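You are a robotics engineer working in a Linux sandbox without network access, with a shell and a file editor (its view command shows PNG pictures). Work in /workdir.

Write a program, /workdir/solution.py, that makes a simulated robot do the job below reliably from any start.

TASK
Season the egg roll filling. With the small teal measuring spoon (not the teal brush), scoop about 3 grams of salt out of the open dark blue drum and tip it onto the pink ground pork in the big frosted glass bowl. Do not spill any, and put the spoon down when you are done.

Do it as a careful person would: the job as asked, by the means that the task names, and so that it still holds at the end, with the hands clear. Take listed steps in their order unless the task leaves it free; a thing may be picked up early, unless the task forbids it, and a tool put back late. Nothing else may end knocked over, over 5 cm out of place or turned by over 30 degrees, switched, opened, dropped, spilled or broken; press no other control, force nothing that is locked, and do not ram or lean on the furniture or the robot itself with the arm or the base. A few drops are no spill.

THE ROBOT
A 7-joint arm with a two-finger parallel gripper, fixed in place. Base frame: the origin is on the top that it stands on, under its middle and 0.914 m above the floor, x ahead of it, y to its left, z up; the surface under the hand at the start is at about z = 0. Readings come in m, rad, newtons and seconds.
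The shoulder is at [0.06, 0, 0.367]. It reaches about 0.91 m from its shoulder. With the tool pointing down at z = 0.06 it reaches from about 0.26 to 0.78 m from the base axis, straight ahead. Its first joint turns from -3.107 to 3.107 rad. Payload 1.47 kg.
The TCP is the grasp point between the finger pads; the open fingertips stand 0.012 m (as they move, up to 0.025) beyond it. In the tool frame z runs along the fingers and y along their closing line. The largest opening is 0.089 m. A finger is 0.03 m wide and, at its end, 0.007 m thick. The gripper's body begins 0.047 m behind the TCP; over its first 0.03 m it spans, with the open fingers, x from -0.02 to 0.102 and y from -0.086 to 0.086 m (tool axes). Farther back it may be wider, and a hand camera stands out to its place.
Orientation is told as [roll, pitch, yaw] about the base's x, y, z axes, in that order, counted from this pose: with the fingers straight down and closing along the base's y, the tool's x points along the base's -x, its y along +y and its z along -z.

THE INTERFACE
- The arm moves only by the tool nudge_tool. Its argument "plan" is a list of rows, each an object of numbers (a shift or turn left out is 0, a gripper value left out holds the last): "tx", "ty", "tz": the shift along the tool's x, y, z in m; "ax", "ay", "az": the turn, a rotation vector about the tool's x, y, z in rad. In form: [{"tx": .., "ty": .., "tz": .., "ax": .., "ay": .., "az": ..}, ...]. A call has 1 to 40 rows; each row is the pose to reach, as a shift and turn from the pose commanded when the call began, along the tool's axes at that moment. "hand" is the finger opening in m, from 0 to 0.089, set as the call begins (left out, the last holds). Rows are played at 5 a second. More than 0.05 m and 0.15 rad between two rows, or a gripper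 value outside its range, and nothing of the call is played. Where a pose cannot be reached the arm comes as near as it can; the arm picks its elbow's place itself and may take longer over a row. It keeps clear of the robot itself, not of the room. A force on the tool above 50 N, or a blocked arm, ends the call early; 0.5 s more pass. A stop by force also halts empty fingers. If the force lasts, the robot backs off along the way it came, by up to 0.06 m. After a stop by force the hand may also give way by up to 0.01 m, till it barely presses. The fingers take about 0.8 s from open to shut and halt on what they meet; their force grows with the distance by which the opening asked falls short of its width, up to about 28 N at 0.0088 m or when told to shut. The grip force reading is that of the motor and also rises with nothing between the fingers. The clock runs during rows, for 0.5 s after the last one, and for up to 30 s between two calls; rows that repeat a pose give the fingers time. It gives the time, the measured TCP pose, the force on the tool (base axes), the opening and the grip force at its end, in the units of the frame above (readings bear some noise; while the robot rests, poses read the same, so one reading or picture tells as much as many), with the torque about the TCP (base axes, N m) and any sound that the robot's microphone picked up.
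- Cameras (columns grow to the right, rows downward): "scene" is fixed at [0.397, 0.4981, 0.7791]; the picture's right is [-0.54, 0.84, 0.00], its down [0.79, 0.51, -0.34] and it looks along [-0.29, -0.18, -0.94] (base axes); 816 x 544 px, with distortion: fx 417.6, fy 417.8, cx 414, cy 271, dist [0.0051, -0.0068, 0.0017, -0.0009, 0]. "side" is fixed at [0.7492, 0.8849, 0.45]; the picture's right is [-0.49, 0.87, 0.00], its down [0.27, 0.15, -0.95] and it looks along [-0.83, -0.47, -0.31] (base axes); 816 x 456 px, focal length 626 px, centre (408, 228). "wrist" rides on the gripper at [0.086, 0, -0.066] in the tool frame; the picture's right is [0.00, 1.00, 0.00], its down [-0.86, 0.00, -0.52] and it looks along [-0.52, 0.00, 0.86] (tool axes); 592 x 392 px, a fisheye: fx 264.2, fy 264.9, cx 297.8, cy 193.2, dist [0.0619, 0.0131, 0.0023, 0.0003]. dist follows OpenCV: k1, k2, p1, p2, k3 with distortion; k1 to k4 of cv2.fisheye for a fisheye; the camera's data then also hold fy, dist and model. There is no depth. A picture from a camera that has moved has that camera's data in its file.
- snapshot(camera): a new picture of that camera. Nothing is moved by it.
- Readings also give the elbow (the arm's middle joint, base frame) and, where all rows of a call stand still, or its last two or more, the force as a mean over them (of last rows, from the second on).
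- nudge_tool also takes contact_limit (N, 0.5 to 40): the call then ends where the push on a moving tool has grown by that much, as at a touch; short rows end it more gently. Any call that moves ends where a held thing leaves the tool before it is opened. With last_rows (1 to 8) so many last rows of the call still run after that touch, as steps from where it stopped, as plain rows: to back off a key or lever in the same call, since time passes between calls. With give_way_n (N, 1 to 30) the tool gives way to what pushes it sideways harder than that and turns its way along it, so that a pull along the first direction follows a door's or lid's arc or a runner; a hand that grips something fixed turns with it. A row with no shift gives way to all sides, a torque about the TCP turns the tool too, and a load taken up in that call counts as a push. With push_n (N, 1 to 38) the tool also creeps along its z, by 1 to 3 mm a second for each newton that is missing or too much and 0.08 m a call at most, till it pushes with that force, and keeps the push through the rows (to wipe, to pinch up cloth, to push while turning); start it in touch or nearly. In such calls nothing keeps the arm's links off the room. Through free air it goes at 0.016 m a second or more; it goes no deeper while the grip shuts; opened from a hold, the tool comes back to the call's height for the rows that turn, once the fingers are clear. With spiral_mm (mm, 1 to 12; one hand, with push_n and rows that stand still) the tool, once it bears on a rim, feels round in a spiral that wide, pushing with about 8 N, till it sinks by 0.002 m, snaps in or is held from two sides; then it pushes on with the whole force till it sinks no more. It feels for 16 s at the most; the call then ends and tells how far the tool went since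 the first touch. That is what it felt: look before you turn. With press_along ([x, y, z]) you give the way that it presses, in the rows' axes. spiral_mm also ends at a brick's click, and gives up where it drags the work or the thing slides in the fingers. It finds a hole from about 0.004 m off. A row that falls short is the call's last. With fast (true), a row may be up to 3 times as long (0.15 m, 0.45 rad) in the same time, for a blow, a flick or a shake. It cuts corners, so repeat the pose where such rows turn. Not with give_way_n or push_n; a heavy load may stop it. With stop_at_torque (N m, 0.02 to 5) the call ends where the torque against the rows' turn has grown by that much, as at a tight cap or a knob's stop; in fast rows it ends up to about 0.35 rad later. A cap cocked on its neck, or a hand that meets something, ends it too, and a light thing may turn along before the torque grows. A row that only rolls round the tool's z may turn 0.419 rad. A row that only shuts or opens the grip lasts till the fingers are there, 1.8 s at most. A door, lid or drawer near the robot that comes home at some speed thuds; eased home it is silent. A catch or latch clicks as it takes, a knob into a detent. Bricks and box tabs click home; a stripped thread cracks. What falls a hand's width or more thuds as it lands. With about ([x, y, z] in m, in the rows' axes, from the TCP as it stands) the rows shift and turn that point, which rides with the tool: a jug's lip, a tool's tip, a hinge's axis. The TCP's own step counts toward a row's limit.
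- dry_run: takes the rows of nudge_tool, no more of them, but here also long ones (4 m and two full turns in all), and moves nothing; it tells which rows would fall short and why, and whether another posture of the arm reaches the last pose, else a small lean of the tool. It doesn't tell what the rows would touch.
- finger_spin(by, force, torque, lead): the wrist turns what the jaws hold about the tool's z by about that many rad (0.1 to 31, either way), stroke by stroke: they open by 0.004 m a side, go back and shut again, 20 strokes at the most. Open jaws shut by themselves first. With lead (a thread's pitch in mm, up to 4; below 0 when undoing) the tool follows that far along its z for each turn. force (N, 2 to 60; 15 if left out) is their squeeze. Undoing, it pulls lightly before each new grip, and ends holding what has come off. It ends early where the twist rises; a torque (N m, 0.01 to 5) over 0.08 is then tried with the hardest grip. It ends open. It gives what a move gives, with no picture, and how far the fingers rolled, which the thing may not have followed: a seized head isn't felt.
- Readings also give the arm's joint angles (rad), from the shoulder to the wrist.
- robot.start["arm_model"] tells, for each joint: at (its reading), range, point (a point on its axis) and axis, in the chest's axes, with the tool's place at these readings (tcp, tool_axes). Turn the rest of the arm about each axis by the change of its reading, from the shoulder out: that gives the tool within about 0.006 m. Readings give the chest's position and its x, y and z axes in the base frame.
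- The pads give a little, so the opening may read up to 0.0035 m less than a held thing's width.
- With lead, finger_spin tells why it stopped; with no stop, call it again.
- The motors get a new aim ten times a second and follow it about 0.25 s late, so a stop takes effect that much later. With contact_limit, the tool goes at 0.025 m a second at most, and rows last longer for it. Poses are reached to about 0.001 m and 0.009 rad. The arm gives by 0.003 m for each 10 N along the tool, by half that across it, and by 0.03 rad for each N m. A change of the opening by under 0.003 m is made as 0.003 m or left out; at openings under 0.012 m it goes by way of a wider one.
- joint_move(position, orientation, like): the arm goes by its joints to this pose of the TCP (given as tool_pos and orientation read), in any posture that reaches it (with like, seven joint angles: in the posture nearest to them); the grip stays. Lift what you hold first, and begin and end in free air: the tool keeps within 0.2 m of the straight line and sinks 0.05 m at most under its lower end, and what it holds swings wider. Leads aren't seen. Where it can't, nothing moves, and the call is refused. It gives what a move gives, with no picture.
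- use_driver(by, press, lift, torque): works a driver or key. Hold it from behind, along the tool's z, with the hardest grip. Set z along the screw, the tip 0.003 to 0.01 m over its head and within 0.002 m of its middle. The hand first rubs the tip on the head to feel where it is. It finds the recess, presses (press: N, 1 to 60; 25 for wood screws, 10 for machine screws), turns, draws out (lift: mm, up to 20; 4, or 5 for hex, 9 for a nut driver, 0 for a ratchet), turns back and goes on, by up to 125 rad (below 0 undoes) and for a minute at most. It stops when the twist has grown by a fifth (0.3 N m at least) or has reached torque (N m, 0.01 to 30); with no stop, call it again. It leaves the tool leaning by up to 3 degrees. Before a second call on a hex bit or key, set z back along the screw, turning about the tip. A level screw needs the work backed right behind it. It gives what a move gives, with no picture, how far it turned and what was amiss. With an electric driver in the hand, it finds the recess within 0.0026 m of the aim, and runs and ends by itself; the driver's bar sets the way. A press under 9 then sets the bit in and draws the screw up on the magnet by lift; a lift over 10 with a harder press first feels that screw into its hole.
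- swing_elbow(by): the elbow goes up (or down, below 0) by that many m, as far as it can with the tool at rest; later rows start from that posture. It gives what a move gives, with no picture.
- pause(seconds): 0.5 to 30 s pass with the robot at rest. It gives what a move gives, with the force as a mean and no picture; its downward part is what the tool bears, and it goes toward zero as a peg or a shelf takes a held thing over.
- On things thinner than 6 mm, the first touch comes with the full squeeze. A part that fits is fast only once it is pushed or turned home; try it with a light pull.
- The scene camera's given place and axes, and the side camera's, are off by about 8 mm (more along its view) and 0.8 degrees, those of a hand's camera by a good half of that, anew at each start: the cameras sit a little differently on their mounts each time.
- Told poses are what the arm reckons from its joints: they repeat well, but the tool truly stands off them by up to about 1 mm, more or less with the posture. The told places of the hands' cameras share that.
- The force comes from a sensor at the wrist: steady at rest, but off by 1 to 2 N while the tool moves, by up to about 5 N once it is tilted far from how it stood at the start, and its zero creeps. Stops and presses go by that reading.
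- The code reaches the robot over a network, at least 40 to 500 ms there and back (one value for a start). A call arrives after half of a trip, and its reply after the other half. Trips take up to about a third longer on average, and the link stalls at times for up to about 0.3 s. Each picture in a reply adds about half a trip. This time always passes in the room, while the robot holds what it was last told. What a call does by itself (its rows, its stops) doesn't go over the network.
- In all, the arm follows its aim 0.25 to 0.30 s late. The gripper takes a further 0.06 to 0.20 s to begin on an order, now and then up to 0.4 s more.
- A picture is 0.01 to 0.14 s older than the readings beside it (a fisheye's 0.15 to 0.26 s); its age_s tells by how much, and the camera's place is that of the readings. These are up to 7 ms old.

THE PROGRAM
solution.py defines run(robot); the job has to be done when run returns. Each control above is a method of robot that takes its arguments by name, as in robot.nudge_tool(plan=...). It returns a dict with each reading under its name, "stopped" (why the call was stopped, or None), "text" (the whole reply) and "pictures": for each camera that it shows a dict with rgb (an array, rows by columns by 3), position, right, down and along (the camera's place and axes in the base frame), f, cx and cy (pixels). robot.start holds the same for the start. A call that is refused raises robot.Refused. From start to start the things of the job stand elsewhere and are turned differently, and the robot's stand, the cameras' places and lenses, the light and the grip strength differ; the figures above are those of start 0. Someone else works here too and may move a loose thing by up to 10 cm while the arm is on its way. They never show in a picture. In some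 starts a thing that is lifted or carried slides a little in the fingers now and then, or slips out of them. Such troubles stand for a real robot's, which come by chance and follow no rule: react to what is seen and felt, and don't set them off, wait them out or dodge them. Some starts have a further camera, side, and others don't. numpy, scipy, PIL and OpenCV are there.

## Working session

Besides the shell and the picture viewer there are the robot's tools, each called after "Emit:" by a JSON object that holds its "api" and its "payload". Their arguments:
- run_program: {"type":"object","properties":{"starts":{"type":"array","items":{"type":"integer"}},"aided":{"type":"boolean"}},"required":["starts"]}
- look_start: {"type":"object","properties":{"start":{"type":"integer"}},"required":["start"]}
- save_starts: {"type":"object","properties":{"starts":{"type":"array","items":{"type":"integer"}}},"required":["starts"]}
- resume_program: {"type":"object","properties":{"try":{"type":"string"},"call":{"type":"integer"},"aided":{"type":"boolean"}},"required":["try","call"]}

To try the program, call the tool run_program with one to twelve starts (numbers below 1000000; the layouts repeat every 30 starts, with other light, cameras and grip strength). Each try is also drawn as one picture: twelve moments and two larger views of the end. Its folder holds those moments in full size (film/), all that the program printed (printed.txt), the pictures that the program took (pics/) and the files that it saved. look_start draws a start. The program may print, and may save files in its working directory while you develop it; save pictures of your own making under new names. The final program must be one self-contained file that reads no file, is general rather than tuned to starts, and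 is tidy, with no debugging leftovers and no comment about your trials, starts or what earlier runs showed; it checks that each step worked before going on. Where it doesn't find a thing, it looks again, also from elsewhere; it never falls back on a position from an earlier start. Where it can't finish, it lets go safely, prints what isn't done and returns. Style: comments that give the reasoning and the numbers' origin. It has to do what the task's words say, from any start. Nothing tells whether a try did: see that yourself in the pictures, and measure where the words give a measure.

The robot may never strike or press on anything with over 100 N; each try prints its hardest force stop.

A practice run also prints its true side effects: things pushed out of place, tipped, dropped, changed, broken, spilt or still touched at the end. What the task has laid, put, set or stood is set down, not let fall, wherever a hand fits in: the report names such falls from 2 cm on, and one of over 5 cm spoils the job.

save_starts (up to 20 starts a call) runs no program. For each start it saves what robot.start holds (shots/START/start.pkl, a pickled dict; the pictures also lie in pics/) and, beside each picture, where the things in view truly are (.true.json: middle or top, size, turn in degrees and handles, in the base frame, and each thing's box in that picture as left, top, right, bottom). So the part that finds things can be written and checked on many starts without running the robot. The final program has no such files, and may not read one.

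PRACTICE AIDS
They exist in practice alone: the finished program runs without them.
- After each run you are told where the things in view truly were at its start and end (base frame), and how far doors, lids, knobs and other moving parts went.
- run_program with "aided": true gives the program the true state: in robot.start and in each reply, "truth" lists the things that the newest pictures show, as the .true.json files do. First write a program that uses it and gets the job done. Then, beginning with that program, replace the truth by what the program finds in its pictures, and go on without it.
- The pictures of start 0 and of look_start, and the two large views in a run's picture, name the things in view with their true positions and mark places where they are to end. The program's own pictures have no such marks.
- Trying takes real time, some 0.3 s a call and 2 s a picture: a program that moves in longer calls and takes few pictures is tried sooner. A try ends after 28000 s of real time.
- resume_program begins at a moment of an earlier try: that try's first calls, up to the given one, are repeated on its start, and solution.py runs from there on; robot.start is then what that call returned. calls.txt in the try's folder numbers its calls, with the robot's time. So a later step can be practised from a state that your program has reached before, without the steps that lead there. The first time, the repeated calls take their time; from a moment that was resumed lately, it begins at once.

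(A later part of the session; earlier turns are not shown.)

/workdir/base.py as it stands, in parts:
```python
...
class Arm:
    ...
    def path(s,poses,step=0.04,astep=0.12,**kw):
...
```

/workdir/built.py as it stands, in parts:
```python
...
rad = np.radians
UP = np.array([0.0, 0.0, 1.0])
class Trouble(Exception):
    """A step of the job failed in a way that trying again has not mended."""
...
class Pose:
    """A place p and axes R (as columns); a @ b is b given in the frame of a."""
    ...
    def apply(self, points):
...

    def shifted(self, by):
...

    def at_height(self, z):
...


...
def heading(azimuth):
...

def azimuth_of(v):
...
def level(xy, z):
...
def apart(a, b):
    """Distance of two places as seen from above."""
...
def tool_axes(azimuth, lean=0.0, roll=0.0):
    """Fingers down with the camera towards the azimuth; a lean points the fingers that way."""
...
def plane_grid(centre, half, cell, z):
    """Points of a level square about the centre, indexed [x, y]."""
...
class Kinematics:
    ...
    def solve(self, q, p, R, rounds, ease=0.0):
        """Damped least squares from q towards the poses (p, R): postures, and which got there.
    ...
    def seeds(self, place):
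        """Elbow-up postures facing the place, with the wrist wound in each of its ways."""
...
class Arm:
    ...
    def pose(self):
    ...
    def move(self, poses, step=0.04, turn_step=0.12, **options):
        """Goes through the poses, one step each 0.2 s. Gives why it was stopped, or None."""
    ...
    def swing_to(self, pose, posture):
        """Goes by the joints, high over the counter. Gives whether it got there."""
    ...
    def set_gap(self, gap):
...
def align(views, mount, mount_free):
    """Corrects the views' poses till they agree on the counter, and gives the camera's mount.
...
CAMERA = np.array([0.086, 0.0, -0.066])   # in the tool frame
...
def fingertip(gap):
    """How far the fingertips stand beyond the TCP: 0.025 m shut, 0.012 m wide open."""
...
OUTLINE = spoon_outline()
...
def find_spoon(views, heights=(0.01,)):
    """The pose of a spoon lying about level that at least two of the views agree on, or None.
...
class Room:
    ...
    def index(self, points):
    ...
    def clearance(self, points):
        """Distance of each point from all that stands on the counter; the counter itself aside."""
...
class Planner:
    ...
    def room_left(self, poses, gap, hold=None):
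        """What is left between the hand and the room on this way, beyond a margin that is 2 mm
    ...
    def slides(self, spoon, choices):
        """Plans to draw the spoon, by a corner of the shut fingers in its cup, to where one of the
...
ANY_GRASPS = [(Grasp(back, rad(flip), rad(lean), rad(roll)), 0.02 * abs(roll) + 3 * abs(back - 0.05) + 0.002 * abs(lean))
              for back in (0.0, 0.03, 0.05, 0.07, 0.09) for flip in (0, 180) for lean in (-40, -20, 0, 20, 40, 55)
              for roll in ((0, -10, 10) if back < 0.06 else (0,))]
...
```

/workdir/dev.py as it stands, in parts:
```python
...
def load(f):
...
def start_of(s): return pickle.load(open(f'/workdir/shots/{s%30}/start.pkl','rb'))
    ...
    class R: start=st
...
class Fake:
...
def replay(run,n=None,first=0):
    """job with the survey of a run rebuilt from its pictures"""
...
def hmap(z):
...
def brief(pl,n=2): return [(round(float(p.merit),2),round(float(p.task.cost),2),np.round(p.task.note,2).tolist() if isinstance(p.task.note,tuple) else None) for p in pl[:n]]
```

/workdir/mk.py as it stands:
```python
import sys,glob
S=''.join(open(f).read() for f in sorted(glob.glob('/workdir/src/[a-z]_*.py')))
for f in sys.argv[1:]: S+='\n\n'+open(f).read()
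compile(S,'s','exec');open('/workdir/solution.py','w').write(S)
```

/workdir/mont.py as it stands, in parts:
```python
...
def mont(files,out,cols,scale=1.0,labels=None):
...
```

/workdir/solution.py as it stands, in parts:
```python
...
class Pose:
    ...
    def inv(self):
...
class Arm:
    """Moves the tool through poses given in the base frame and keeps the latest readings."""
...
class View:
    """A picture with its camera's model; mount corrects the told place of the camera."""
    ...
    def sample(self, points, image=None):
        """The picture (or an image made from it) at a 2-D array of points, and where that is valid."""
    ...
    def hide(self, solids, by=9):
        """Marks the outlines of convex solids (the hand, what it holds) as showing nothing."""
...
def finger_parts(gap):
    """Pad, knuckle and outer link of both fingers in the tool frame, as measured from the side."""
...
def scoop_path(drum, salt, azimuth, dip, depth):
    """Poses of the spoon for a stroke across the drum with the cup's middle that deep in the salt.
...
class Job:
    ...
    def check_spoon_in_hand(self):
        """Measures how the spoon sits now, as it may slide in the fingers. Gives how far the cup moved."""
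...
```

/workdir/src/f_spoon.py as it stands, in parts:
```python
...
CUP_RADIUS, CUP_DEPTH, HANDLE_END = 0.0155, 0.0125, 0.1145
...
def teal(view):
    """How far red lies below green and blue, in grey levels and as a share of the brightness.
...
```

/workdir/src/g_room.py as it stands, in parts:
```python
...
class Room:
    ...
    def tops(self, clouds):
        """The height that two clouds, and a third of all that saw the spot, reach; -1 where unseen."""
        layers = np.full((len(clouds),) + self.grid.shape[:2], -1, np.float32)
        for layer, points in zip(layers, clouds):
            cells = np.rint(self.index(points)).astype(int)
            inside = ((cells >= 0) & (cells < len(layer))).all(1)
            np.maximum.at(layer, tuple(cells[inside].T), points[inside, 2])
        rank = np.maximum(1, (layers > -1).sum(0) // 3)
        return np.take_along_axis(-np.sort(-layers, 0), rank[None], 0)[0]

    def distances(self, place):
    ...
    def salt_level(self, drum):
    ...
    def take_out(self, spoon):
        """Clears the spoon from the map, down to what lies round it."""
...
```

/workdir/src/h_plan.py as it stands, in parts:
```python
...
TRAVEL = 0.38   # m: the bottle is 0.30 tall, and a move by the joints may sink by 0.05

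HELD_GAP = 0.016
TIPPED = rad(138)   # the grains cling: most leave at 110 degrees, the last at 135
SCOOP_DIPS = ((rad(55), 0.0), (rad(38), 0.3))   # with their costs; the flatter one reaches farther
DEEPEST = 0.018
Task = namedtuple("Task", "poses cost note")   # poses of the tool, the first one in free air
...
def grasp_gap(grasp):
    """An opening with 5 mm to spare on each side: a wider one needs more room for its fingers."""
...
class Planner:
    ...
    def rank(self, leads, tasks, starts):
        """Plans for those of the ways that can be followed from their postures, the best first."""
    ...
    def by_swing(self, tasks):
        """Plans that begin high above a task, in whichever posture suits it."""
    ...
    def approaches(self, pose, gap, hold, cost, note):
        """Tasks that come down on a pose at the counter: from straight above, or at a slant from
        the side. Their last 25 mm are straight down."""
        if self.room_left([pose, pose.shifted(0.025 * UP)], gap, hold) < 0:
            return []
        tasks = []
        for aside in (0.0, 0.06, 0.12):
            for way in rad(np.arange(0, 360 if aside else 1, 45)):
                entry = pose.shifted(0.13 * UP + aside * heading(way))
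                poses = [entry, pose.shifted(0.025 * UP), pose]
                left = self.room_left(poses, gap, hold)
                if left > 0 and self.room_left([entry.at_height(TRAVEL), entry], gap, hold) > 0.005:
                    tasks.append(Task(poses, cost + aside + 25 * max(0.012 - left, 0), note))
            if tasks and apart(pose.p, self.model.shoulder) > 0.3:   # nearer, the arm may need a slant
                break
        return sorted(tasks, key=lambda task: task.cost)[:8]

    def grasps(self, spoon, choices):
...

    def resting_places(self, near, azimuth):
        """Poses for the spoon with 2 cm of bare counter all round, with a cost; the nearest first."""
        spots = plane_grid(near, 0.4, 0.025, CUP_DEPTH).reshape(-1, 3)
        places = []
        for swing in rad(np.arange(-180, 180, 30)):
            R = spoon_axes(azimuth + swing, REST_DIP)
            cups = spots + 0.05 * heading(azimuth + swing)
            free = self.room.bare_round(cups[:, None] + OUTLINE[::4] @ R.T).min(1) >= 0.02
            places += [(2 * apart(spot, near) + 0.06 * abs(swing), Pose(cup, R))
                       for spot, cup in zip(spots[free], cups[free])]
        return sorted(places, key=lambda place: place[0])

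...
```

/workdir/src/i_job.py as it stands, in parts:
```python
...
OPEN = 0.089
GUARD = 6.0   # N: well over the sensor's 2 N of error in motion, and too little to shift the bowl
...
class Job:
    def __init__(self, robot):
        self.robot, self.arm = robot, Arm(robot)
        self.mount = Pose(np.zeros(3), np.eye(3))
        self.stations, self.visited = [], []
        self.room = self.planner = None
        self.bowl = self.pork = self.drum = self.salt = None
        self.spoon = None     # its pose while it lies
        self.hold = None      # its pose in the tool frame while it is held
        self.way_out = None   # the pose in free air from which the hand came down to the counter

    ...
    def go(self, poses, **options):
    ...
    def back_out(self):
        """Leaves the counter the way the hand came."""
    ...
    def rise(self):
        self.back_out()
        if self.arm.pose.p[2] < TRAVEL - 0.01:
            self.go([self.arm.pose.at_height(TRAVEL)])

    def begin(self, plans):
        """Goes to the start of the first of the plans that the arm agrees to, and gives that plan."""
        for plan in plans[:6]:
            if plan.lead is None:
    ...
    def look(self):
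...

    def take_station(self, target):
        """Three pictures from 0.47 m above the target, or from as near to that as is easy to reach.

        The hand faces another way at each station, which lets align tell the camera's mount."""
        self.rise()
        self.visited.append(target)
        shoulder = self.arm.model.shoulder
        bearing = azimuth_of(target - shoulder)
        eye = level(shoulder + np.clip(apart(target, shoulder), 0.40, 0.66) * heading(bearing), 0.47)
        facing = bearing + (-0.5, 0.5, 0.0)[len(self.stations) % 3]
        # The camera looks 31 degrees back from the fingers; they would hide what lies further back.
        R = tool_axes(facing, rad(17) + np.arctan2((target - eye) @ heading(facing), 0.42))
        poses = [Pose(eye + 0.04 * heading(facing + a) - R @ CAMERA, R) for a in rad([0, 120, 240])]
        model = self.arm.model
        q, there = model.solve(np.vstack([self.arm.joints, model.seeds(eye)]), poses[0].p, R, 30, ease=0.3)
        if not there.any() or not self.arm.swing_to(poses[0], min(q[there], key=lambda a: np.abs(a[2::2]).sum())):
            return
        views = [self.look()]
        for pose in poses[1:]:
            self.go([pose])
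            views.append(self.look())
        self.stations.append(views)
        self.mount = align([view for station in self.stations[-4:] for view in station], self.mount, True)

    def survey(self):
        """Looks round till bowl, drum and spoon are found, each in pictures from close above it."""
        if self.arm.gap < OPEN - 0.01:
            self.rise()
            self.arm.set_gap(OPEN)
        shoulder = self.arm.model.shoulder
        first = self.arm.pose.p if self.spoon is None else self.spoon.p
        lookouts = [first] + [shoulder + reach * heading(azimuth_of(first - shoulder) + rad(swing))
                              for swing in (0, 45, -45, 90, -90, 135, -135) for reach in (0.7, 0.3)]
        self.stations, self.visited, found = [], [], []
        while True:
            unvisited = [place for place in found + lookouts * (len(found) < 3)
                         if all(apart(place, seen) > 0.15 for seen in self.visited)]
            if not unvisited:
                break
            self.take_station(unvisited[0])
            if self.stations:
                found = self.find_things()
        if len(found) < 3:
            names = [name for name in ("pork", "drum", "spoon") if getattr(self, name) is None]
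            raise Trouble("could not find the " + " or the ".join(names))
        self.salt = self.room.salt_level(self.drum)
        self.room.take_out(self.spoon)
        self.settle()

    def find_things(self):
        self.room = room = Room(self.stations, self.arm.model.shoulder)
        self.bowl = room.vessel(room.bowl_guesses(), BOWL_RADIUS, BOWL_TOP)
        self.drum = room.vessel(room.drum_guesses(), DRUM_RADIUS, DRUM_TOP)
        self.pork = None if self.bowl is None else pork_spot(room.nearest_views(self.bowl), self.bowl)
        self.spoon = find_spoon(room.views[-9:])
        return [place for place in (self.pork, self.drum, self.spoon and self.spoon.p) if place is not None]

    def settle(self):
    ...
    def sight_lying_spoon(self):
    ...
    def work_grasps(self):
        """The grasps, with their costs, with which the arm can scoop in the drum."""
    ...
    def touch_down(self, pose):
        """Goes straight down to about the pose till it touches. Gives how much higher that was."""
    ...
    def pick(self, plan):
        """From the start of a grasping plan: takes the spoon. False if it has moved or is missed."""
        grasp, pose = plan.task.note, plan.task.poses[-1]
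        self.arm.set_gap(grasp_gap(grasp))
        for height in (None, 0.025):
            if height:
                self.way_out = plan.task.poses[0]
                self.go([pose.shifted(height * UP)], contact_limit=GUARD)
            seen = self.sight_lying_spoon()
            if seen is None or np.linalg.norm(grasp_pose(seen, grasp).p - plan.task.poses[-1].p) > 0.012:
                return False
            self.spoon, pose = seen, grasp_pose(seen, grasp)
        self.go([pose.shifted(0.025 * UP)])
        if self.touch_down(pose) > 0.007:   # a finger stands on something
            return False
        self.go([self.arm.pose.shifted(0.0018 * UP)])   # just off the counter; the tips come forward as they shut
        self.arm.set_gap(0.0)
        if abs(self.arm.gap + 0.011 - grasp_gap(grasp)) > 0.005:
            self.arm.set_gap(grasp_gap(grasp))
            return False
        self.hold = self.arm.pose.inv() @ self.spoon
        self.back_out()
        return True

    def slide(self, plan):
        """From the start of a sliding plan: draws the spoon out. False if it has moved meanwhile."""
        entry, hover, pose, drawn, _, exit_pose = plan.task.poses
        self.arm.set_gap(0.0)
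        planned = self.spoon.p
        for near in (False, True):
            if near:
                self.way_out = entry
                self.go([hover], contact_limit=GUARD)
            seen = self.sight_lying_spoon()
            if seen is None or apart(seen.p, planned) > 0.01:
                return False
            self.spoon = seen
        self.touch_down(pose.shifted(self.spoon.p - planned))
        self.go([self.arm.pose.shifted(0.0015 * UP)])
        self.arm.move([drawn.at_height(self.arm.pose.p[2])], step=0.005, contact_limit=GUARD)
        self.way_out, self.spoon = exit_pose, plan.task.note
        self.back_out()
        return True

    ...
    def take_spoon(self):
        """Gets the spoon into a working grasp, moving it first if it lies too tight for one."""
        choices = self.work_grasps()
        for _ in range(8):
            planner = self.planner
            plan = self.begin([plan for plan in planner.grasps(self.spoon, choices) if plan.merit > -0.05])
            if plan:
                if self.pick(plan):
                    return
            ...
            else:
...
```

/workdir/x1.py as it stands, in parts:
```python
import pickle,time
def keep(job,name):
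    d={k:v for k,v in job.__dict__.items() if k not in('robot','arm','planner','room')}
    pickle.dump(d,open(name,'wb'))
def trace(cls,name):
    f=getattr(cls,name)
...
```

Emit:
{"api": "run_program", "payload": {"starts": [31,45,44]}}

```text
start 31: the program crashed; ended at 170 s after 84 calls; force stops 0; side effects: measuring spoon is still touched; picture: runs/013_start31/film.png
truly, at the start (base frame, m): teal measuring spoon middle [-0.002, 0.443, 0.003], turned -112.0 degrees; salt drum middle [0.26, 0.46, 0.064], turned 0.0 degrees; frosted glass bowl middle [0.02, 0.676, 0.078], turned 0.0 degrees; egg roll middle [0.372, 0.27, 0.018], turned 96.0 degrees; egg roll middle [0.327, 0.27, 0.018], turned 93.0 degrees; egg roll middle [0.282, 0.27, 0.018], turned 90.0 degrees; steel tray middle [0.33, 0.27, 0.009], turned 0.0 degrees; egg roll middle [0.237, 0.27, 0.018], turned 87.0 degrees; egg middle [0.502, 0.527, 0.025], turned -11.0 degrees; egg middle [0.561, 0.529, 0.025], turned -43.0 degrees; white plate middle [0.535, 0.568, 0.012], turned 0.0 degrees; kitchen scale middle [0.67, 0.3, 0.009], turned 0.0 degrees
truly, at the end (base frame, m): teal measuring spoon middle [0.213, 0.448, 0.157], turned -164.0 degrees; salt drum middle [0.26, 0.46, 0.064], turned 0.0 degrees; frosted glass bowl middle [0.02, 0.676, 0.078], turned 0.0 degrees; egg roll middle [0.237, 0.27, 0.018], turned 87.0 degrees; egg roll middle [0.282, 0.27, 0.018], turned 90.0 degrees; egg roll middle [0.327, 0.27, 0.018], turned 93.0 degrees; steel tray middle [0.33, 0.27, 0.009], turned 0.0 degrees; egg roll wrapper middle [0.041, 0.26, 0.005], its own corners [[-0.057, 0.177, 0.003], [0.12, 0.161, 0.005], [0.136, 0.339, 0.005], [-0.041, 0.355, 0.004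]], 100% lying open; egg roll wrapper middle [0.044, 0.259, 0.002], its own corners [[-0.043, 0.165, 0.002], [0.135, 0.171, 0.001], [0.13, 0.349, 0.002], [-0.048, 0.343, 0.002]], 100% lying open; egg roll wrapper middle [0.043, 0.255, 0.004], its own corners [[-0.04, 0.158, 0.004], [0.137, 0.17, 0.004], [0.126, 0.348, 0.004], [-0.052, 0.336, 0.004]], 100% lying open; egg roll wrapper middle [0.038, 0.258, 0.003], its own corners [[-0.056, 0.172, 0.002], [0.121, 0.162, 0.002], [0.132, 0.34, 0.003], [-0.046, 0.35, 0.002]], 100% lying open; egg roll middle [0.372, 0.27, 0.018], turned 96.0 degrees; teal pastry brush middle [-0.112, 0.391, 0.062], turned 109.0 degrees; brush cup middle [-0.105, 0.375, 0.038], turned 0.0 degrees; egg middle [0.502, 0.527, 0.025], turned -11.0 degrees; cutting board middle [0.028, 0.734, 0.008], turned 8.0 degrees
62 survey None; 62 begin None; 90 begin (0.21, True, [0.07, 3.14, 0.0, 0.0]); 106 touch_down -0.0014; 112 pick True; 119 begin (0.75, False, array([0.134, 0.472, 0.012])); 127 touch_down 0.0033; 132 put_down None; 143 begin (0.37, True, [0.08, 0.0, 0.65, 0.0]); 157 touch_down -0.0012; 163 pick True; 164 check_spoon_in_hand 0.0008; 0.0152 [ 0.0527 -0.0001  0.0605] 0.09991204738616943
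168 begin (0.19, False, [0.26, 0.96]); [ 1.288  0.531  0.452  1.997  2.075 -0.888 -0.92 ] [ 1.41  0.51  0.3   1.98  2.15 -0.84 -0.97]
170 check_spoon_in_hand 0.0011; [0.0525 0.0008 0.0609] (array([0.2559, 0.4579, 0.    ]), np.float64(0.6618319376027659))
Traceback (most recent call last):
  File "solution.py", line 1255, in run
    job.stations=[];job.note=plan.task.note;keep(job,'job.pkl')
                                            ~~~~^^^^^^^^^^^^^^^
  File "solution.py", line 1236, in keep
    pickle.dump(d,open(name,'wb'))
    ~~~~~~~~~~~^^^^^^^^^^^^^^^^^^^
_pickle.PicklingError: Can't pickle <class '<run_path>.Pose'>: import of module '<run_path>' failed

start 45: the program crashed; ended at 148 s after 78 calls; force stops 0; side effects: none; picture: runs/013_start45/film.png
truly, at the start (base frame, m): teal measuring spoon middle [0.128, 0.515, 0.003], turned 172.0 degrees; salt drum middle [0.26, 0.46, 0.064], turned 0.0 degrees; frosted glass bowl middle [0.02, 0.676, 0.078], turned 0.0 degrees; teal pastry brush middle [-0.112, 0.391, 0.062], turned 109.0 degrees; brush cup middle [-0.105, 0.375, 0.038], turned 0.0 degrees; carrot piece middle [-0.149, 0.597, 0.02], turned 100.0 degrees; carrot piece middle [-0.136, 0.624, 0.023], turned 20.0 degrees; cornstarch lid middle [-0.245, 0.247, 0.148], turned 0.0 degrees; big fluted bowl middle [-0.297, 0.511, 0.054], turned 0.0 degrees; garlic powder lid middle [-0.24, 0.665, 0.008], turned 0.0 degrees; cornstarch canister middle [-0.245, 0.247, 0.076], turned 0.0 degrees; cutting board middle [0.028, 0.734, 0.008], turned 8.0 degrees; oyster sauce cap middle [-0.426, 0.25, 0.29], turned 112.0 degrees; egg roll wrapper middle [0.041, 0.26, 0.005], its own corners [[-0.057, 0.177, 0.003], [0.12, 0.161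, 0.005], [0.136, 0.339, 0.005], [-0.041, 0.355, 0.004]], 100% lying open; egg roll wrapper middle [0.038, 0.258, 0.003], its own corners [[-0.056, 0.172, 0.002], [0.121, 0.162, 0.002], [0.132, 0.34, 0.003], [-0.046, 0.35, 0.002]], 100% lying open; egg roll wrapper middle [0.044, 0.259, 0.002], its own corners [[-0.043, 0.165, 0.002], [0.135, 0.171, 0.001], [0.13, 0.349, 0.002], [-0.048, 0.343, 0.002]], 100% lying open
truly, at the end (base frame, m): teal measuring spoon middle [0.128, 0.515, 0.003], turned 172.0 degrees; salt drum middle [0.26, 0.46, 0.064], turned 0.0 degrees; frosted glass bowl middle [0.02, 0.676, 0.078], turned 0.0 degrees; cutting board middle [0.028, 0.734, 0.008], turned 8.0 degrees; garlic powder jar middle [0.285, 0.815, 0.056], turned 15.0 degrees; teal pastry brush middle [-0.112, 0.391, 0.062], turned 109.0 degrees
62 survey None; 62 begin None; 62 begin None; 89 begin (-0.0, True, array([0.104, 0.438, 0.013])); 100 slide False; 105 begin None; 105 begin None; 115 begin (-0.09, True, array([0.137, 0.415, 0.015])); 118 slide False; 148 survey None; 148 begin None; 148 begin None; 148 begin None; Traceback (most recent call last):
  File "<frozen runpy>", line 203, in _run_module_as_main
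  File "<frozen runpy>", line 88, in _run_code
  File "solution.py", line 1250, in run
    job.take_spoon()
    ~~~~~~~~~~~~~~^^
  File "solution.py", line 1223, in take_spoon
    raise Trouble("the hand can't get at the spoon")
<run_path>.Trouble: the hand can't get at the spoon

start 44: the program crashed; ended at 200 s after 90 calls; force stops 0; side effects: measuring spoon is still touched; picture: runs/013_start44/film.png
truly, at the start (base frame, m): teal measuring spoon middle [0.688, -0.136, 0.003], turned 137.0 degrees; salt drum middle [0.863, -0.212, 0.064], turned -45.0 degrees; frosted glass bowl middle [0.846, 0.111, 0.078], turned -45.0 degrees; oyster sauce cap middle [0.229, 0.125, 0.29], turned 67.0 degrees; big fluted bowl middle [0.505, 0.218, 0.054], turned -45.0 degrees; cornstarch lid middle [0.355, -0.006, 0.148], turned -45.0 degrees; oyster sauce bottle middle [0.229, 0.125, 0.147], turned 67.0 degrees; frying pan middle [0.241, 0.486, 0.115], turned 88.0 degrees; cornstarch canister middle [0.355, -0.006, 0.076], turned -45.0 degrees; teal pastry brush middle [0.551, 0.002, 0.062], turned 64.0 degrees; garlic powder lid middle [0.654, 0.287, 0.008], turned -45.0 degrees; portable gas stove middle [0.209, 0.418, 0.044], turned -45.0 degrees; carrot piece middle [0.67, 0.174, 0.02], turned 55.0 degrees; carrot piece middle [0.699, 0.184, 0.023], turned -25.0 degrees; brush cup middle [0.544, -0.014, 0.038], turned -45.0 degrees
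truly, at the end (base frame, m): teal measuring spoon middle [0.813, -0.21, 0.157], turned 180.0 degrees; salt drum middle [0.863, -0.212, 0.064], turned -45.0 degrees; frosted glass bowl middle [0.846, 0.111, 0.078], turned -45.0 degrees; egg roll middle [0.712, -0.33, 0.018], turned 42.0 degrees; egg roll middle [0.744, -0.361, 0.018], turned 45.0 degrees; egg roll middle [0.776, -0.394, 0.018], turned 48.0 degrees; steel tray middle [0.778, -0.396, 0.009], turned -45.0 degrees; egg roll wrapper middle [0.566, -0.198, 0.005], its own corners [[0.438, -0.188, 0.003], [0.553, -0.324, 0.005], [0.69, -0.21, 0.005], [0.575, -0.073, 0.004]], 100% lying open; egg roll wrapper middle [0.568, -0.202, 0.002], its own corners [[0.44, -0.206, 0.002], [0.57, -0.328, 0.001], [0.693, -0.198, 0.002], [0.562, -0.076, 0.002]], 100% lying open; egg roll wrapper middle [0.564, -0.204, 0.004], its own corners [[0.438, -0.213, 0.004], [0.571, -0.33, 0.004], [0.689, -0.196, 0.004], [0.554, -0.079, 0.004]], 100% lying open; egg roll wrapper middle [0.563, -0.198, 0.003], its own corners [[0.435, -0.192, 0.002], [0.554, -0.324, 0.002], [0.687, -0.206, 0.003], [0.568, -0.073, 0.002]], 100% lying open; egg roll middle [0.808, -0.425, 0.018], turned 51.0 degrees; teal pastry brush middle [0.551, 0.002, 0.062], turned 64.0 degrees; brush cup middle [0.544, -0.014, 0.038], turned -45.0 degrees; egg middle [1.081, -0.335, 0.025], turned -56.0 degrees; onion piece middle [0.775, 0.17, 0.022], turned -15.0 degrees
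69 survey None; 69 begin None; 97 begin (0.34, True, [0.05, 3.14, 0.0, 0.0]); 115 touch_down -0.0019; 122 pick True; 136 begin (0.51, True, array([ 0.459, -0.269,  0.012])); 145 touch_down 0.0024; 150 put_down None; 162 begin (0.43, True, [0.08, 0.0, 1.05, 0.0]); 179 touch_down -0.0032; 186 pick True; 187 check_spoon_in_hand 0.0026; 0.0159 [ 0.0379 -0.0002  0.0923] 0.09781162440776825
198 begin (-0.0, True, [0.0, 0.66]); [-0.855  0.953  0.649  1.778 -0.045 -0.314 -0.628] [-0.88  0.97  0.73  1.77  0.15 -0.31 -0.86]
199 check_spoon_in_hand 0.0015; [ 0.0375 -0.0005  0.0909] (array([ 0.861   , -0.210876,  0.      ]), np.float64(0.5193535363530768))
Traceback (most recent call last):
  File "solution.py", line 1255, in run
    job.stations=[];job.note=plan.task.note;keep(job,'job.pkl')
                                            ~~~~^^^^^^^^^^^^^^^
  File "solution.py", line 1236, in keep
    pickle.dump(d,open(name,'wb'))
    ~~~~~~~~~~~^^^^^^^^^^^^^^^^^^^
_pickle.PicklingError: Can't pickle <class '<run_path>.Pose'>: import of module '<run_path>' failed
```

```bash
cd /workdir && cat > pv.py <<'E'
import sys,glob
from mont import mont
import os
run=glob.glob('runs/'+sys.argv[1]+'*')[0];a=int(sys.argv[2]);b=int(sys.argv[3]) if len(sys.argv)>3 else 999
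sc=float(sys.argv[4]) if len(sys.argv)>4 else 0.8
F=sorted(glob.glob(run+'/pics/*_wrist.png'))[a:b]
mont(F,'v/a.png',int(1500/(592*sc)),sc,[f'{a+i}:'+os.path.basename(f)[:3] for i,f in enumerate(F)]);print(len(F))
E
python pv.py 013_start45 13 19
```

```text
6
```

View /workdir/v/a.png

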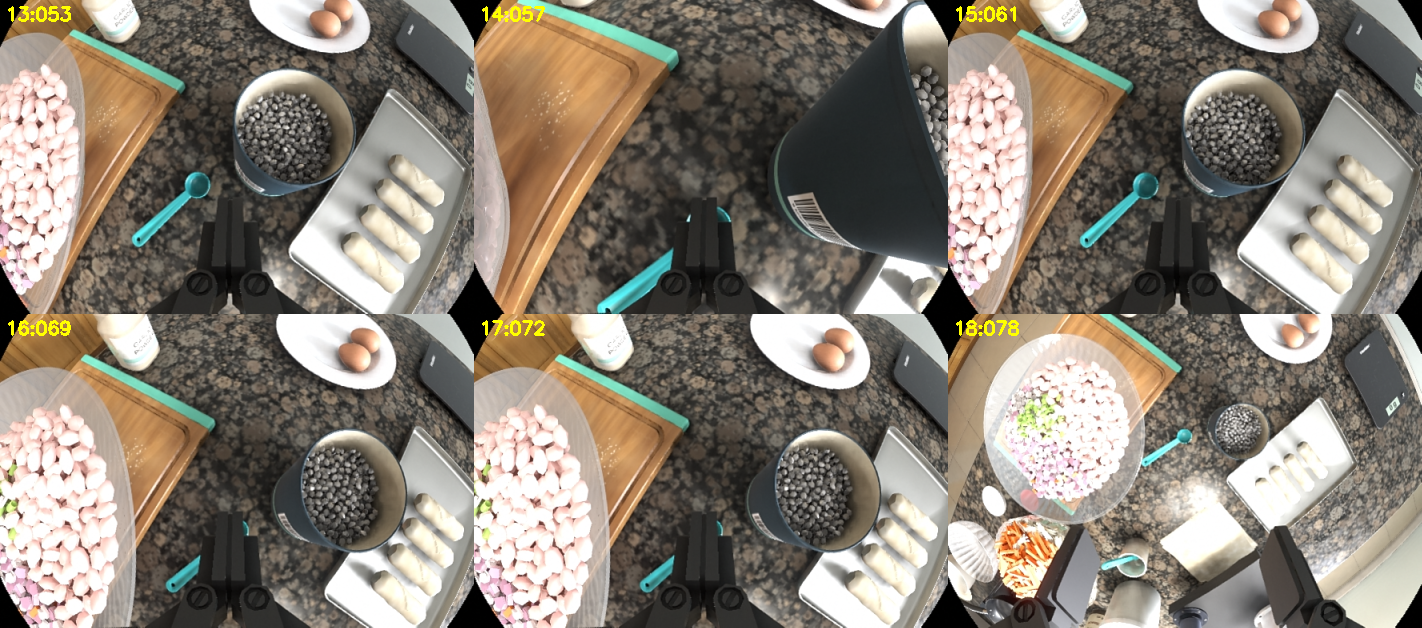

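```bash
cd /workdir && cat > t.py <<'E'
from dev import *
ims=[]
for first in (0,50):
    job=replay('runs/013_start45',first=first);R=job.room;S=job.spoon;P=job.planner;print(len(job.stations),S.p,job.bowl,job.drum)
    pl=P.slides(S,ANY_GRASPS[::3]);print(len(pl),brief(pl))
    i,j=R.index(S.p).astype(int);ims.append(cv2.resize(hmap(R.heights[i-50:i+50,j-50:j+50]),(251,251),interpolation=0))
    for z in (0.005,0.06,0.12,0.14):
        G=plane_grid(S.p,0.25,0.002,z);c=R.clearance(G);im=cv2.applyColorMap(np.clip(c*4000,0,255).astype(np.uint8),cv2.COLORMAP_VIRIDIS);im[c<0.001]=255
        cv2.polylines(im,[np.rint((S.apply(OUTLINE)-S.p)[:,1::-1]/0.002+125).astype(np.int32)],True,(0,0,255));ims.append(im)
    for l in (-35,-20,20,35,45,55):
        o=[]
        for az in range(0,360,15):
            Rr=tool_axes(rad(az),rad(l));pose=Pose(S.p-0.009*UP-Rr@[-0.015*np.sign(l),0,fingertip(0)],Rr)
            x=P.room_left([pose,pose.shifted(0.025*UP)],0.0)
            if x>0:o.append((az,round(x*1000)))
        print(l,o)
mont(ims,'v/a.png',5,1.1)
E
python t.py
```

```text
4 [0.1746 0.5089 0.0128] [0.0183 0.6759 0.    ] [0.2583 0.4599 0.    ]
23 [(-0.0, 0.41, None), (-0.0, 0.41, None)]
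-35 [(225, 4)]
-20 []
20 []
35 [(45, 4)]
45 [(45, 11)]
55 [(45, 17), (60, 2)]
2 [0.1759 0.5092 0.0135] [0.0183 0.6779 0.    ] [0.2593 0.4599 0.    ]
0 []
-35 []
-20 []
20 []
35 []
45 []
55 []
```

View /workdir/v/a.png

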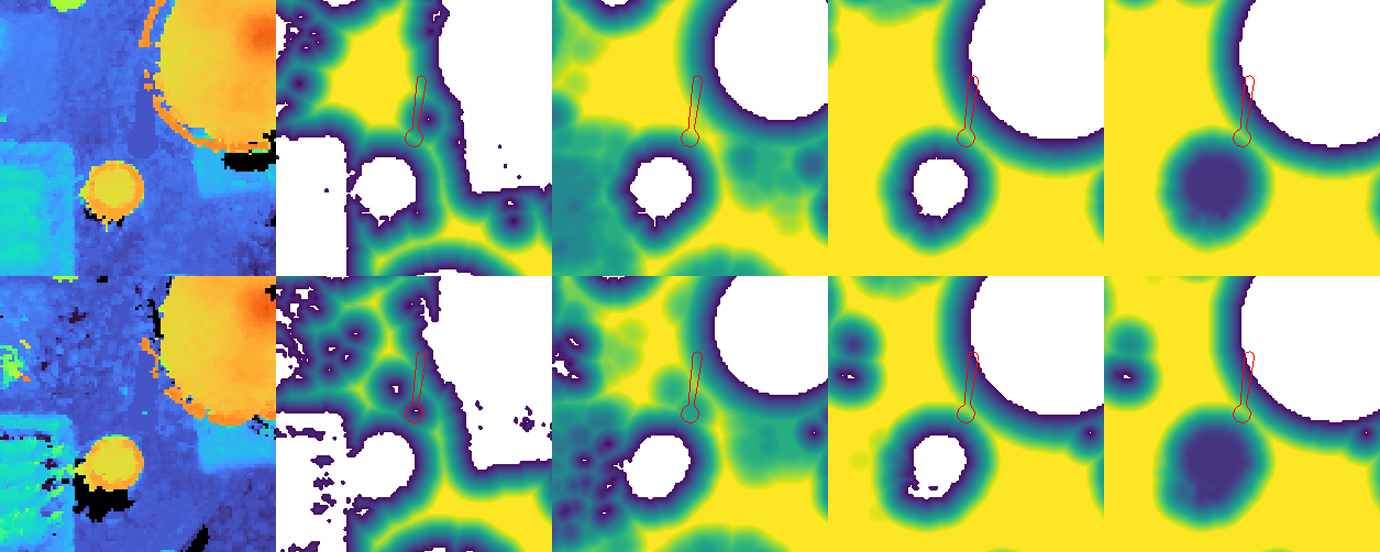

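```bash
cd /workdir && python - <<'E'
p='/workdir/src/g_room.py';s=open(p).read()
s=s.replace('''        return np.take_along_axis(-np.sort(-layers, 0), rank[None], 0)[0]
''','''        tops = np.take_along_axis(-np.sort(-layers, 0), rank[None], 0)[0]
        usual = ndimage.median_filter(tops, 3)
        return np.where((usual < tops) | (tops == -1), usual, tops)   # lone spikes are mismatches
''')
open(p,'w').write(s)
p='/workdir/src/h_plan.py';s=open(p).read()
a=s.index("        tasks = []\n        for (cost, goal), azimuth, lean");b=s.index("    def resting_places(")
s=s[:a]+'''        tasks = []
        for azimuth, lean, roll in product(rad(np.arange(0, 360, 10)), rad([55, 42, -35]), rad([0, -15, 15])):
            R = tool_axes(azimuth, lean, roll)
            pose = Pose(spoon.p - 0.009 * UP - R @ [-0.015 * np.sign(lean), 0, fingertip(0)], R)
            for task in self.approaches(pose, PEEP_GAP, None, 0.4 * abs(roll), None, 0.0)[:2]:
                for cost, goal in sorted(goals, key=lambda pair: pair[0])[:8]:
                    after = [pose.shifted(goal.p - spoon.p + z * UP) for z in (0, 0.13)]
                    if self.room_left([pose] + after, 0.0) > 0:
                        tasks.append(Task(task.poses + after, task.cost + cost, goal))
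        return self.by_swing(sorted(tasks, key=lambda task: task.cost)[:120])

'''+s[b:]
s=s.replace("PEEP_GAP, None, 0.4 * abs(roll), None, 0.0)","0.0, None, 0.4 * abs(roll), None)")
s=s.replace("if left > 0 and self.room_left([entry.at_height(TRAVEL), entry], gap, hold) > 0.005:","if left > 0 and self.room_left([entry.at_height(TRAVEL), entry], PEEP_GAP, hold) > 0.005:")
s=s.replace("HELD_GAP = 0.016\n","HELD_GAP = 0.016\nPEEP_GAP = 0.045   # open enough for the camera to see the spoon between the fingers\n")
open(p,'w').write(s)

p='/workdir/src/i_job.py';s=open(p).read()
a=s.index("        entry, hover, pose, drawn, _, exit_pose");b=s.index("        self.go([self.arm.pose.shifted(0.0015")
s=s[:a]+'''        entry, hover, pose, drawn, exit_pose = plan.task.poses
        seen = self.sight_lying_spoon()
        if seen is None or apart(seen.p, self.spoon.p) > 0.01:
            return False
        self.arm.set_gap(0.0)
        self.way_out = entry
        self.go([hover.shifted(seen.p - self.spoon.p)], contact_limit=GUARD)
        self.touch_down(pose.shifted(seen.p - self.spoon.p))
'''+s[b:]
s=s.replace('''        self.way_out, self.spoon = exit_pose, plan.task.note
        self.back_out()
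''','''        self.way_out, self.spoon = exit_pose, plan.task.note
''')
s=s.replace('''        self.arm.set_gap(grasp_gap(grasp))
        for height in (None, 0.025):
            if height:
''','''        for height in (None, 0.025):
            if height:
                self.arm.set_gap(grasp_gap(grasp))
''')
s=s.replace('''        choices = self.work_grasps()
        for _ in range(8):
''','''        choices = self.work_grasps()
        self.rise()
        self.arm.set_gap(PEEP_GAP)
        for _ in range(8):
''')
s=s.replace('''            self.back_out()
            seen = self.sight_lying_spoon()
            if seen is None:
                self.survey()
            else:
                self.spoon = seen
''','''            self.find_spoon_again()
''')
# survey
a=s.index("    def take_station(");b=s.index("    def find_things(")
s=s[:a]+'''    def station(self, target, swivel):
        """Three pictures from 0.47 m above the target, or from as near to that as is easy to reach."""
        self.rise()
        if self.arm.gap < OPEN - 0.01:
            self.arm.set_gap(OPEN)
        model = self.arm.model
        bearing = azimuth_of(target - model.shoulder)
        eye = level(model.shoulder + np.clip(apart(target, model.shoulder), 0.36, 0.66) * heading(bearing), 0.47)
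        facing = bearing + swivel
        # The camera looks 31 degrees back from the fingers; they would hide what lies further back.
        R = tool_axes(facing, rad(17) + np.arctan2((target - eye) @ heading(facing), 0.42))
        poses = [Pose(eye + 0.04 * heading(facing + a) - R @ CAMERA, R) for a in rad([0, 120, 240])]
        q, there = model.solve(np.vstack([self.arm.joints, model.seeds(eye)]), poses[0].p, R, 30, ease=0.3)
        if not there.any() or not self.arm.swing_to(poses[0], min(q[there], key=lambda a: np.abs(a[2::2]).sum())):
            return []
        views = [self.look()]
        for pose in poses[1:]:
            self.arm.move([pose])
            views.append(self.look())
        return views

    def lookouts(self, first):
        """Places to look from: the first one, then others ever further round the robot."""
        shoulder = self.arm.model.shoulder
        return [first] + [shoulder + reach * heading(azimuth_of(first - shoulder) + rad(swing))
                          for swing in (25, -25, 65, -65, 110, -110, 155, -155) for reach in (0.33, 0.7)]

    def survey(self):
        """Looks round till pork, drum and spoon are found, each in pictures from right above it.

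        Four stations at least make a clean map. The hand faces another way at each of them,
        which lets align tell the camera's mount."""
        lookouts = self.lookouts(self.arm.pose.p if self.spoon is None else self.spoon.p)
        self.stations, visited, found = [], [], []
        while True:
            wanted = found + (lookouts if len(found) < 3 or len(self.stations) < 4 else [])
            wanted = [place for place in wanted if all(apart(place, seen) > 0.15 for seen in visited)]
            if not wanted:
                break
            visited.append(wanted[0])
            if views := self.station(wanted[0], (-0.5, 0.5, 0.0)[len(self.stations) % 3]):
                self.stations.append(views)
                self.mount = align([view for views in self.stations[-5:] for view in views], self.mount, True)
                found = self.find_things()
        if len(found) < 3:
            names = [name for name in ("pork", "drum", "spoon") if getattr(self, name) is None]
            raise Trouble("could not find the " + " or the ".join(names))
        self.salt = self.room.salt_level(self.drum)
        self.room.take_out(self.spoon)
        self.settle()

    def find_spoon_again(self):
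        """Looks for the spoon where it should lie, and then from higher up and from elsewhere."""
        self.back_out()
        self.arm.set_gap(PEEP_GAP)
        seen = self.sight_lying_spoon()
        for number, place in enumerate(self.lookouts(self.spoon.p)):
            if seen is None and (views := self.station(place, (0.0, 0.5, -0.5)[number % 3])):
                align(views, self.mount, False)
                seen = find_spoon(views)
        if seen is None:
            raise Trouble("could not find the spoon again")
        self.spoon = seen
        self.arm.set_gap(PEEP_GAP)

'''+s[b:]
s=s.replace("self.stations, self.visited = [], []\n        self.room","self.stations = []\n        self.room")
s=s.replace("self.room.take_out(self.spoon)\n        self.settle()\n\n    def find_spoon_again","self.room.take_out(self.spoon)\n        self.settle()\n\n    def find_spoon_again")
open(p,'w').write(s)
E
python t.py
python - <<'E'
p='/workdir/x1.py';s=open(p).read()
a=s.index('def keep');b=s.index('def trace')
s=s[:a]+'''def keep(job,name):
    P=lambda p:(p.p,p.R)
    pickle.dump(dict(mount=P(job.mount),hold=P(job.hold),drum=job.drum,salt=job.salt,note=job.note,pork=job.pork),open(name,'wb'))
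'''+s[b:]
open(p,'w').write(s)
E
python mk.py x1.py
```

```text
4 [0.1746 0.5089 0.0128] [0.0178 0.6759 0.    ] [0.2583 0.4599 0.    ]
146 [(0.02, 0.39, None), (0.01, 0.39, None)]
-35 [(225, 4)]
-20 []
20 []
35 [(45, 4)]
45 [(45, 11)]
55 [(45, 17), (60, 2)]
2 [0.1759 0.5092 0.0135] [0.0183 0.6779 0.    ] [0.2593 0.4599 0.    ]
0 []
-35 [(225, 6)]
-20 []
20 []
35 [(45, 6)]
45 [(45, 14), (60, 1)]
55 [(30, 2), (45, 21), (60, 5)]
```

Emit:
{"api": "run_program", "payload": {"starts": [45,38]}}

```text
start 45: the program ran to its end; ended at 267 s after 123 calls; force stops 0; side effects: measuring spoon is still touched; picture: runs/014_start45/film.png
truly, at the start (base frame, m): teal measuring spoon middle [0.128, 0.515, 0.003], turned 172.0 degrees; salt drum middle [0.26, 0.46, 0.064], turned 0.0 degrees; frosted glass bowl middle [0.02, 0.676, 0.078], turned 0.0 degrees; teal pastry brush middle [-0.112, 0.391, 0.062], turned 109.0 degrees; brush cup middle [-0.105, 0.375, 0.038], turned 0.0 degrees; carrot piece middle [-0.149, 0.597, 0.02], turned 100.0 degrees; carrot piece middle [-0.136, 0.624, 0.023], turned 20.0 degrees; cornstarch lid middle [-0.245, 0.247, 0.148], turned 0.0 degrees; big fluted bowl middle [-0.297, 0.511, 0.054], turned 0.0 degrees; garlic powder lid middle [-0.24, 0.665, 0.008], turned 0.0 degrees; cornstarch canister middle [-0.245, 0.247, 0.076], turned 0.0 degrees; cutting board middle [0.028, 0.734, 0.008], turned 8.0 degrees; oyster sauce cap middle [-0.426, 0.25, 0.29], turned 112.0 degrees; egg roll wrapper middle [0.041, 0.26, 0.005], its own corners [[-0.057, 0.177, 0.003], [0.12, 0.161, 0.005], [0.136, 0.339, 0.005], [-0.041, 0.355, 0.004]], 100% lying open; egg roll wrapper middle [0.038, 0.258, 0.003], its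 own corners [[-0.056, 0.172, 0.002], [0.121, 0.162, 0.002], [0.132, 0.34, 0.003], [-0.046, 0.35, 0.002]], 100% lying open; egg roll wrapper middle [0.044, 0.259, 0.002], its own corners [[-0.043, 0.165, 0.002], [0.135, 0.171, 0.001], [0.13, 0.349, 0.002], [-0.048, 0.343, 0.002]], 100% lying open
truly, at the end (base frame, m): teal measuring spoon middle [0.309, 0.448, 0.157], turned -15.0 degrees; salt drum middle [0.26, 0.46, 0.064], turned 0.0 degrees; frosted glass bowl middle [0.02, 0.676, 0.078], turned 0.0 degrees; egg roll middle [0.327, 0.27, 0.018], turned 93.0 degrees; egg roll middle [0.372, 0.27, 0.018], turned 96.0 degrees; egg middle [0.502, 0.527, 0.025], turned -11.0 degrees; egg roll middle [0.282, 0.27, 0.018], turned 90.0 degrees; steel tray middle [0.33, 0.27, 0.009], turned 0.0 degrees; egg roll middle [0.237, 0.27, 0.018], turned 87.0 degrees; egg middle [0.561, 0.529, 0.025], turned -43.0 degrees; white plate middle [0.535, 0.568, 0.012], turned 0.0 degrees; egg roll wrapper middle [0.044, 0.259, 0.002], its own corners [[-0.043, 0.165, 0.002], [0.135, 0.171, 0.001], [0.13, 0.349, 0.002], [-0.048, 0.343, 0.002]], 100% lying open; egg roll wrapper middle [0.041, 0.26, 0.005], its own corners [[-0.057, 0.177, 0.003], [0.12, 0.161, 0.005], [0.136, 0.339, 0.005], [-0.041, 0.355, 0.004]], 100% lying open; egg roll wrapper middle [0.043, 0.255, 0.004], its own corners [[-0.04, 0.158, 0.004], [0.137, 0.17, 0.004], [0.126, 0.348, 0.004], [-0.052, 0.336, 0.004]], 100% lying open; egg roll wrapper middle [0.038, 0.258, 0.003], its own corners [[-0.056, 0.172, 0.002], [0.121, 0.162, 0.002], [0.132, 0.34, 0.003], [-0.046, 0.35, 0.002]], 100% lying open; garlic powder jar middle [0.285, 0.815, 0.056], turned 15.0 degrees
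63 survey None; 87 begin None; 87 begin None; 95 begin (-0.01, True, array([0.105, 0.438, 0.012])); 107 touch_down -0.0004; 112 slide True; 121 begin None; 121 begin None; 133 begin (0.34, True, array([0.112, 0.452, 0.014])); 146 touch_down -0.0019; 149 slide True; 158 begin None; 166 begin (-0.03, True, [0.07, 0.0, -0.7, 0.0]); 182 touch_down -0.0017; 188 pick True; 212 begin (0.35, False, array([0.379, 0.512, 0.012])); 220 touch_down 0.0021; 225 put_down None; 239 begin (0.43, True, [0.08, 0.0, 0.79, 0.0]); 254 touch_down -0.0015; 260 pick True; 261 check_spoon_in_hand 0.0008; 0.0152 [ 0.0471 -0.0009  0.07  ] 0.09857386350631714
266 begin (0.4, False, [2.88, 0.96]); [ 0.422  0.648  0.428  1.693  0.363  1.222 -2.241] [ 0.37  0.66  0.49  1.7   0.32  1.21 -2.21]
267 check_spoon_in_hand 0.0017; [0.0474 0.0007 0.0707] (array([0.2601, 0.461 , 0.    ]), np.float64(0.6286067879139992))

start 38: the program ran to its end; ended at 112 s after 59 calls; force stops 0; side effects: measuring spoon is still touched; picture: runs/014_start38/film.png
truly, at the start (base frame, m): teal measuring spoon middle [0.068, 0.462, 0.003], turned -141.0 degrees; salt drum middle [0.26, 0.46, 0.064], turned 0.0 degrees; frosted glass bowl middle [0.02, 0.676, 0.078], turned 0.0 degrees; egg roll middle [0.372, 0.27, 0.018], turned 96.0 degrees; egg roll middle [0.327, 0.27, 0.018], turned 93.0 degrees; egg roll middle [0.282, 0.27, 0.018], turned 90.0 degrees; steel tray middle [0.33, 0.27, 0.009], turned 0.0 degrees; egg roll middle [0.237, 0.27, 0.018], turned 87.0 degrees; egg middle [0.502, 0.527, 0.025], turned -11.0 degrees; egg middle [0.561, 0.529, 0.025], turned -43.0 degrees; white plate middle [0.535, 0.568, 0.012], turned 0.0 degrees; kitchen scale middle [0.67, 0.3, 0.009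], turned 0.0 degrees
truly, at the end (base frame, m): teal measuring spoon middle [0.21, 0.46, 0.158], turned 180.0 degrees; salt drum middle [0.26, 0.46, 0.064], turned 0.0 degrees; frosted glass bowl middle [0.02, 0.676, 0.078], turned 0.0 degrees; egg roll middle [0.237, 0.27, 0.018], turned 87.0 degrees; egg roll middle [0.282, 0.27, 0.018], turned 90.0 degrees; egg roll middle [0.327, 0.27, 0.018], turned 93.0 degrees; steel tray middle [0.33, 0.27, 0.009], turned 0.0 degrees; egg roll wrapper middle [0.041, 0.26, 0.005], its own corners [[-0.057, 0.177, 0.003], [0.12, 0.161, 0.005], [0.136, 0.339, 0.005], [-0.041, 0.355, 0.004]], 100% lying open; egg roll wrapper middle [0.044, 0.259, 0.002], its own corners [[-0.043, 0.165, 0.002], [0.135, 0.171, 0.001], [0.13, 0.349, 0.002], [-0.048, 0.343, 0.002]], 100% lying open; egg roll wrapper middle [0.043, 0.255, 0.004], its own corners [[-0.04, 0.158, 0.004], [0.137, 0.17, 0.004], [0.126, 0.348, 0.004], [-0.052, 0.336, 0.004]], 100% lying open; egg roll wrapper middle [0.038, 0.258, 0.003], its own corners [[-0.056, 0.172, 0.002], [0.121, 0.162, 0.002], [0.132, 0.34, 0.003], [-0.046, 0.35, 0.002]], 100% lying open; egg roll middle [0.372, 0.27, 0.018], turned 96.0 degrees; teal pastry brush middle [-0.112, 0.391, 0.062], turned 109.0 degrees; brush cup middle [-0.105, 0.375, 0.038], turned 0.0 degrees; egg middle [0.502, 0.527, 0.025], turned -11.0 degrees; cutting board middle [0.028, 0.734, 0.008], turned 8.0 degrees
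56 survey None; 86 begin (0.27, True, [0.08, 0.0, 0.52, 0.0]); 100 touch_down -0.0005; 105 pick True; 106 check_spoon_in_hand 0.0015; 0.0154 [ 0.0563 -0.      0.0536] 0.0980246290564537
110 begin (0.22, False, [0.0, 0.96]); [ 1.187  0.733  0.557  1.658  2.215 -1.105 -0.944] [ 1.25  0.71  0.47  1.66  2.27 -1.07 -0.98]
111 check_spoon_in_hand 0.0006; [ 0.0566 -0.0005  0.0533] (array([0.2601, 0.4591, 0.    ]), np.float64(0.6272240855893627))
```

```bash
cd /workdir
cat >> src/f_spoon.py <<'E'


def salt_cover(view, spoon):
    """The area in the cup, in m2 across the line of sight, that isn't teal."""
    cell = 0.0003
    sight = (spoon.p - view.pose.p) / np.linalg.norm(spoon.p - view.pose.p)
    grid = plane_grid([0, 0], CUP_RADIUS, cell, 0)
    share = view.sample(spoon.apply(grid), teal(view)[1])[0]
    inside = np.linalg.norm(grid, axis=2) < CUP_RADIUS - 0.001
    grains = ndimage.binary_opening(inside & (share < 0.3), iterations=3)
    return grains.sum() * cell ** 2 * abs(sight @ spoon.R[:, 2])
E
cat > t.py <<'E'
from dev import *
ims=[]
for r,idx in (('008_start38',((1,0),(2,0))),('010_start38',((0,21),(1,21),(9,12),(10,12),(18,10),(19,10),(27,7),(28,7),(13,11),(22,10),(8,0))),('006_start8',((2,0),(9,5)))):
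    L=pickle.load(open(f'runs/{r}/log.pkl','rb'))
    for i,n in idx:
        job=Job(Fake(start_of(8)));job.arm.reading=L[i][3];v=View(L[i][2]);job.look=lambda:v
        v.hide([job.arm.pose.apply(p) for p in finger_parts(0.015)])
        job.hold=Pose([0.0563,0,0.0528],tool_axes(0,rad(25)).T)
        try: d=job.check_spoon_in_hand()
        except Trouble as e: print(r,i,e);continue
        a=salt_cover(v,job.arm.pose@job.hold)*1e6
        print(r,i,n,job.hold.p,round(a),round(a/max(n,1),1))
E
python t.py
cat > x2h.py <<'E'
import pickle,sys
run=sys.argv[1];d=pickle.load(open(run+'/job.pkl','rb'))
L=lambda x:[L(y) for y in x] if isinstance(x,(tuple,list)) else x.tolist() if hasattr(x,'tolist') else x
open('x2d.py','w').write('STATE='+repr({k:L(v) for k,v in d.items()})+'''
def restore(robot):
    class Shim:
        def __getattr__(s,k): return getattr(robot,k)
    sh=Shim();sh.start=dict(robot.start)
    job=Job.__new__(Job);job.robot=robot;job.arm=Arm.__new__(Arm);job.arm.robot=robot;job.arm.reading=robot.pause(seconds=0.5)
    job.mount=Pose(*STATE['mount']);job.hold=Pose(*STATE['hold']);job.drum=np.array(STATE['drum']);job.salt=STATE['salt'];job.way_out=None
    return job
''')
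E
cat > x2.py <<'E'
def run(robot):
    job=restore(robot);az,dip=STATE['note']
    for depth in (0.003,0.005,0.007,0.007,0.009,0.009,0.011,0.013):
        job.go([s@job.hold.inv() for s in scoop_path(job.drum,job.salt,az,dip,depth)],step=0.006,turn_step=0.08)
        d=job.check_spoon_in_hand()
        print(depth,round(job.arm.reading['t']),round(d,4),round(salt_cover(job.view,job.arm.pose@job.hold)*1e6))
E
python x2h.py runs/014_start45; python mk.py x2d.py x2.py
```

```text
008_start38 1 0 [0.0642 0.0036 0.0448] 0 0.0
008_start38 2 0 [0.0641 0.0028 0.0442] 8 8.2
010_start38 0 21 [0.0635 0.0044 0.0441] 373 17.7
010_start38 1 21 [0.0646 0.0036 0.0437] 446 21.2
010_start38 9 12 [0.0637 0.0051 0.0432] 290 24.2
010_start38 10 12 [0.0636 0.0038 0.044 ] 302 25.2
010_start38 18 10 [0.0641 0.006  0.0436] 233 23.3
010_start38 19 10 [0.0644 0.0045 0.044 ] 275 27.5
010_start38 27 7 [0.0642 0.0018 0.0432] 174 24.9
010_start38 28 7 [0.0641 0.0043 0.044 ] 186 26.6
010_start38 13 11 [0.0627 0.0055 0.0451] 404 36.8
010_start38 22 10 [0.0627 0.0053 0.0454] 427 42.7
010_start38 8 0 [0.0643 0.0033 0.0437] 0 0.0
006_start8 2 0 [ 0.0606 -0.0011  0.0506] 2 2.2
006_start8 9 5 [0.0484 0.0002 0.0451] 132 26.4
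```

Emit:
{"api": "resume_program", "payload": {"try": "runs/014_start45", "call": 123}}

```text
refused: call: 1 to 120 in that try
```

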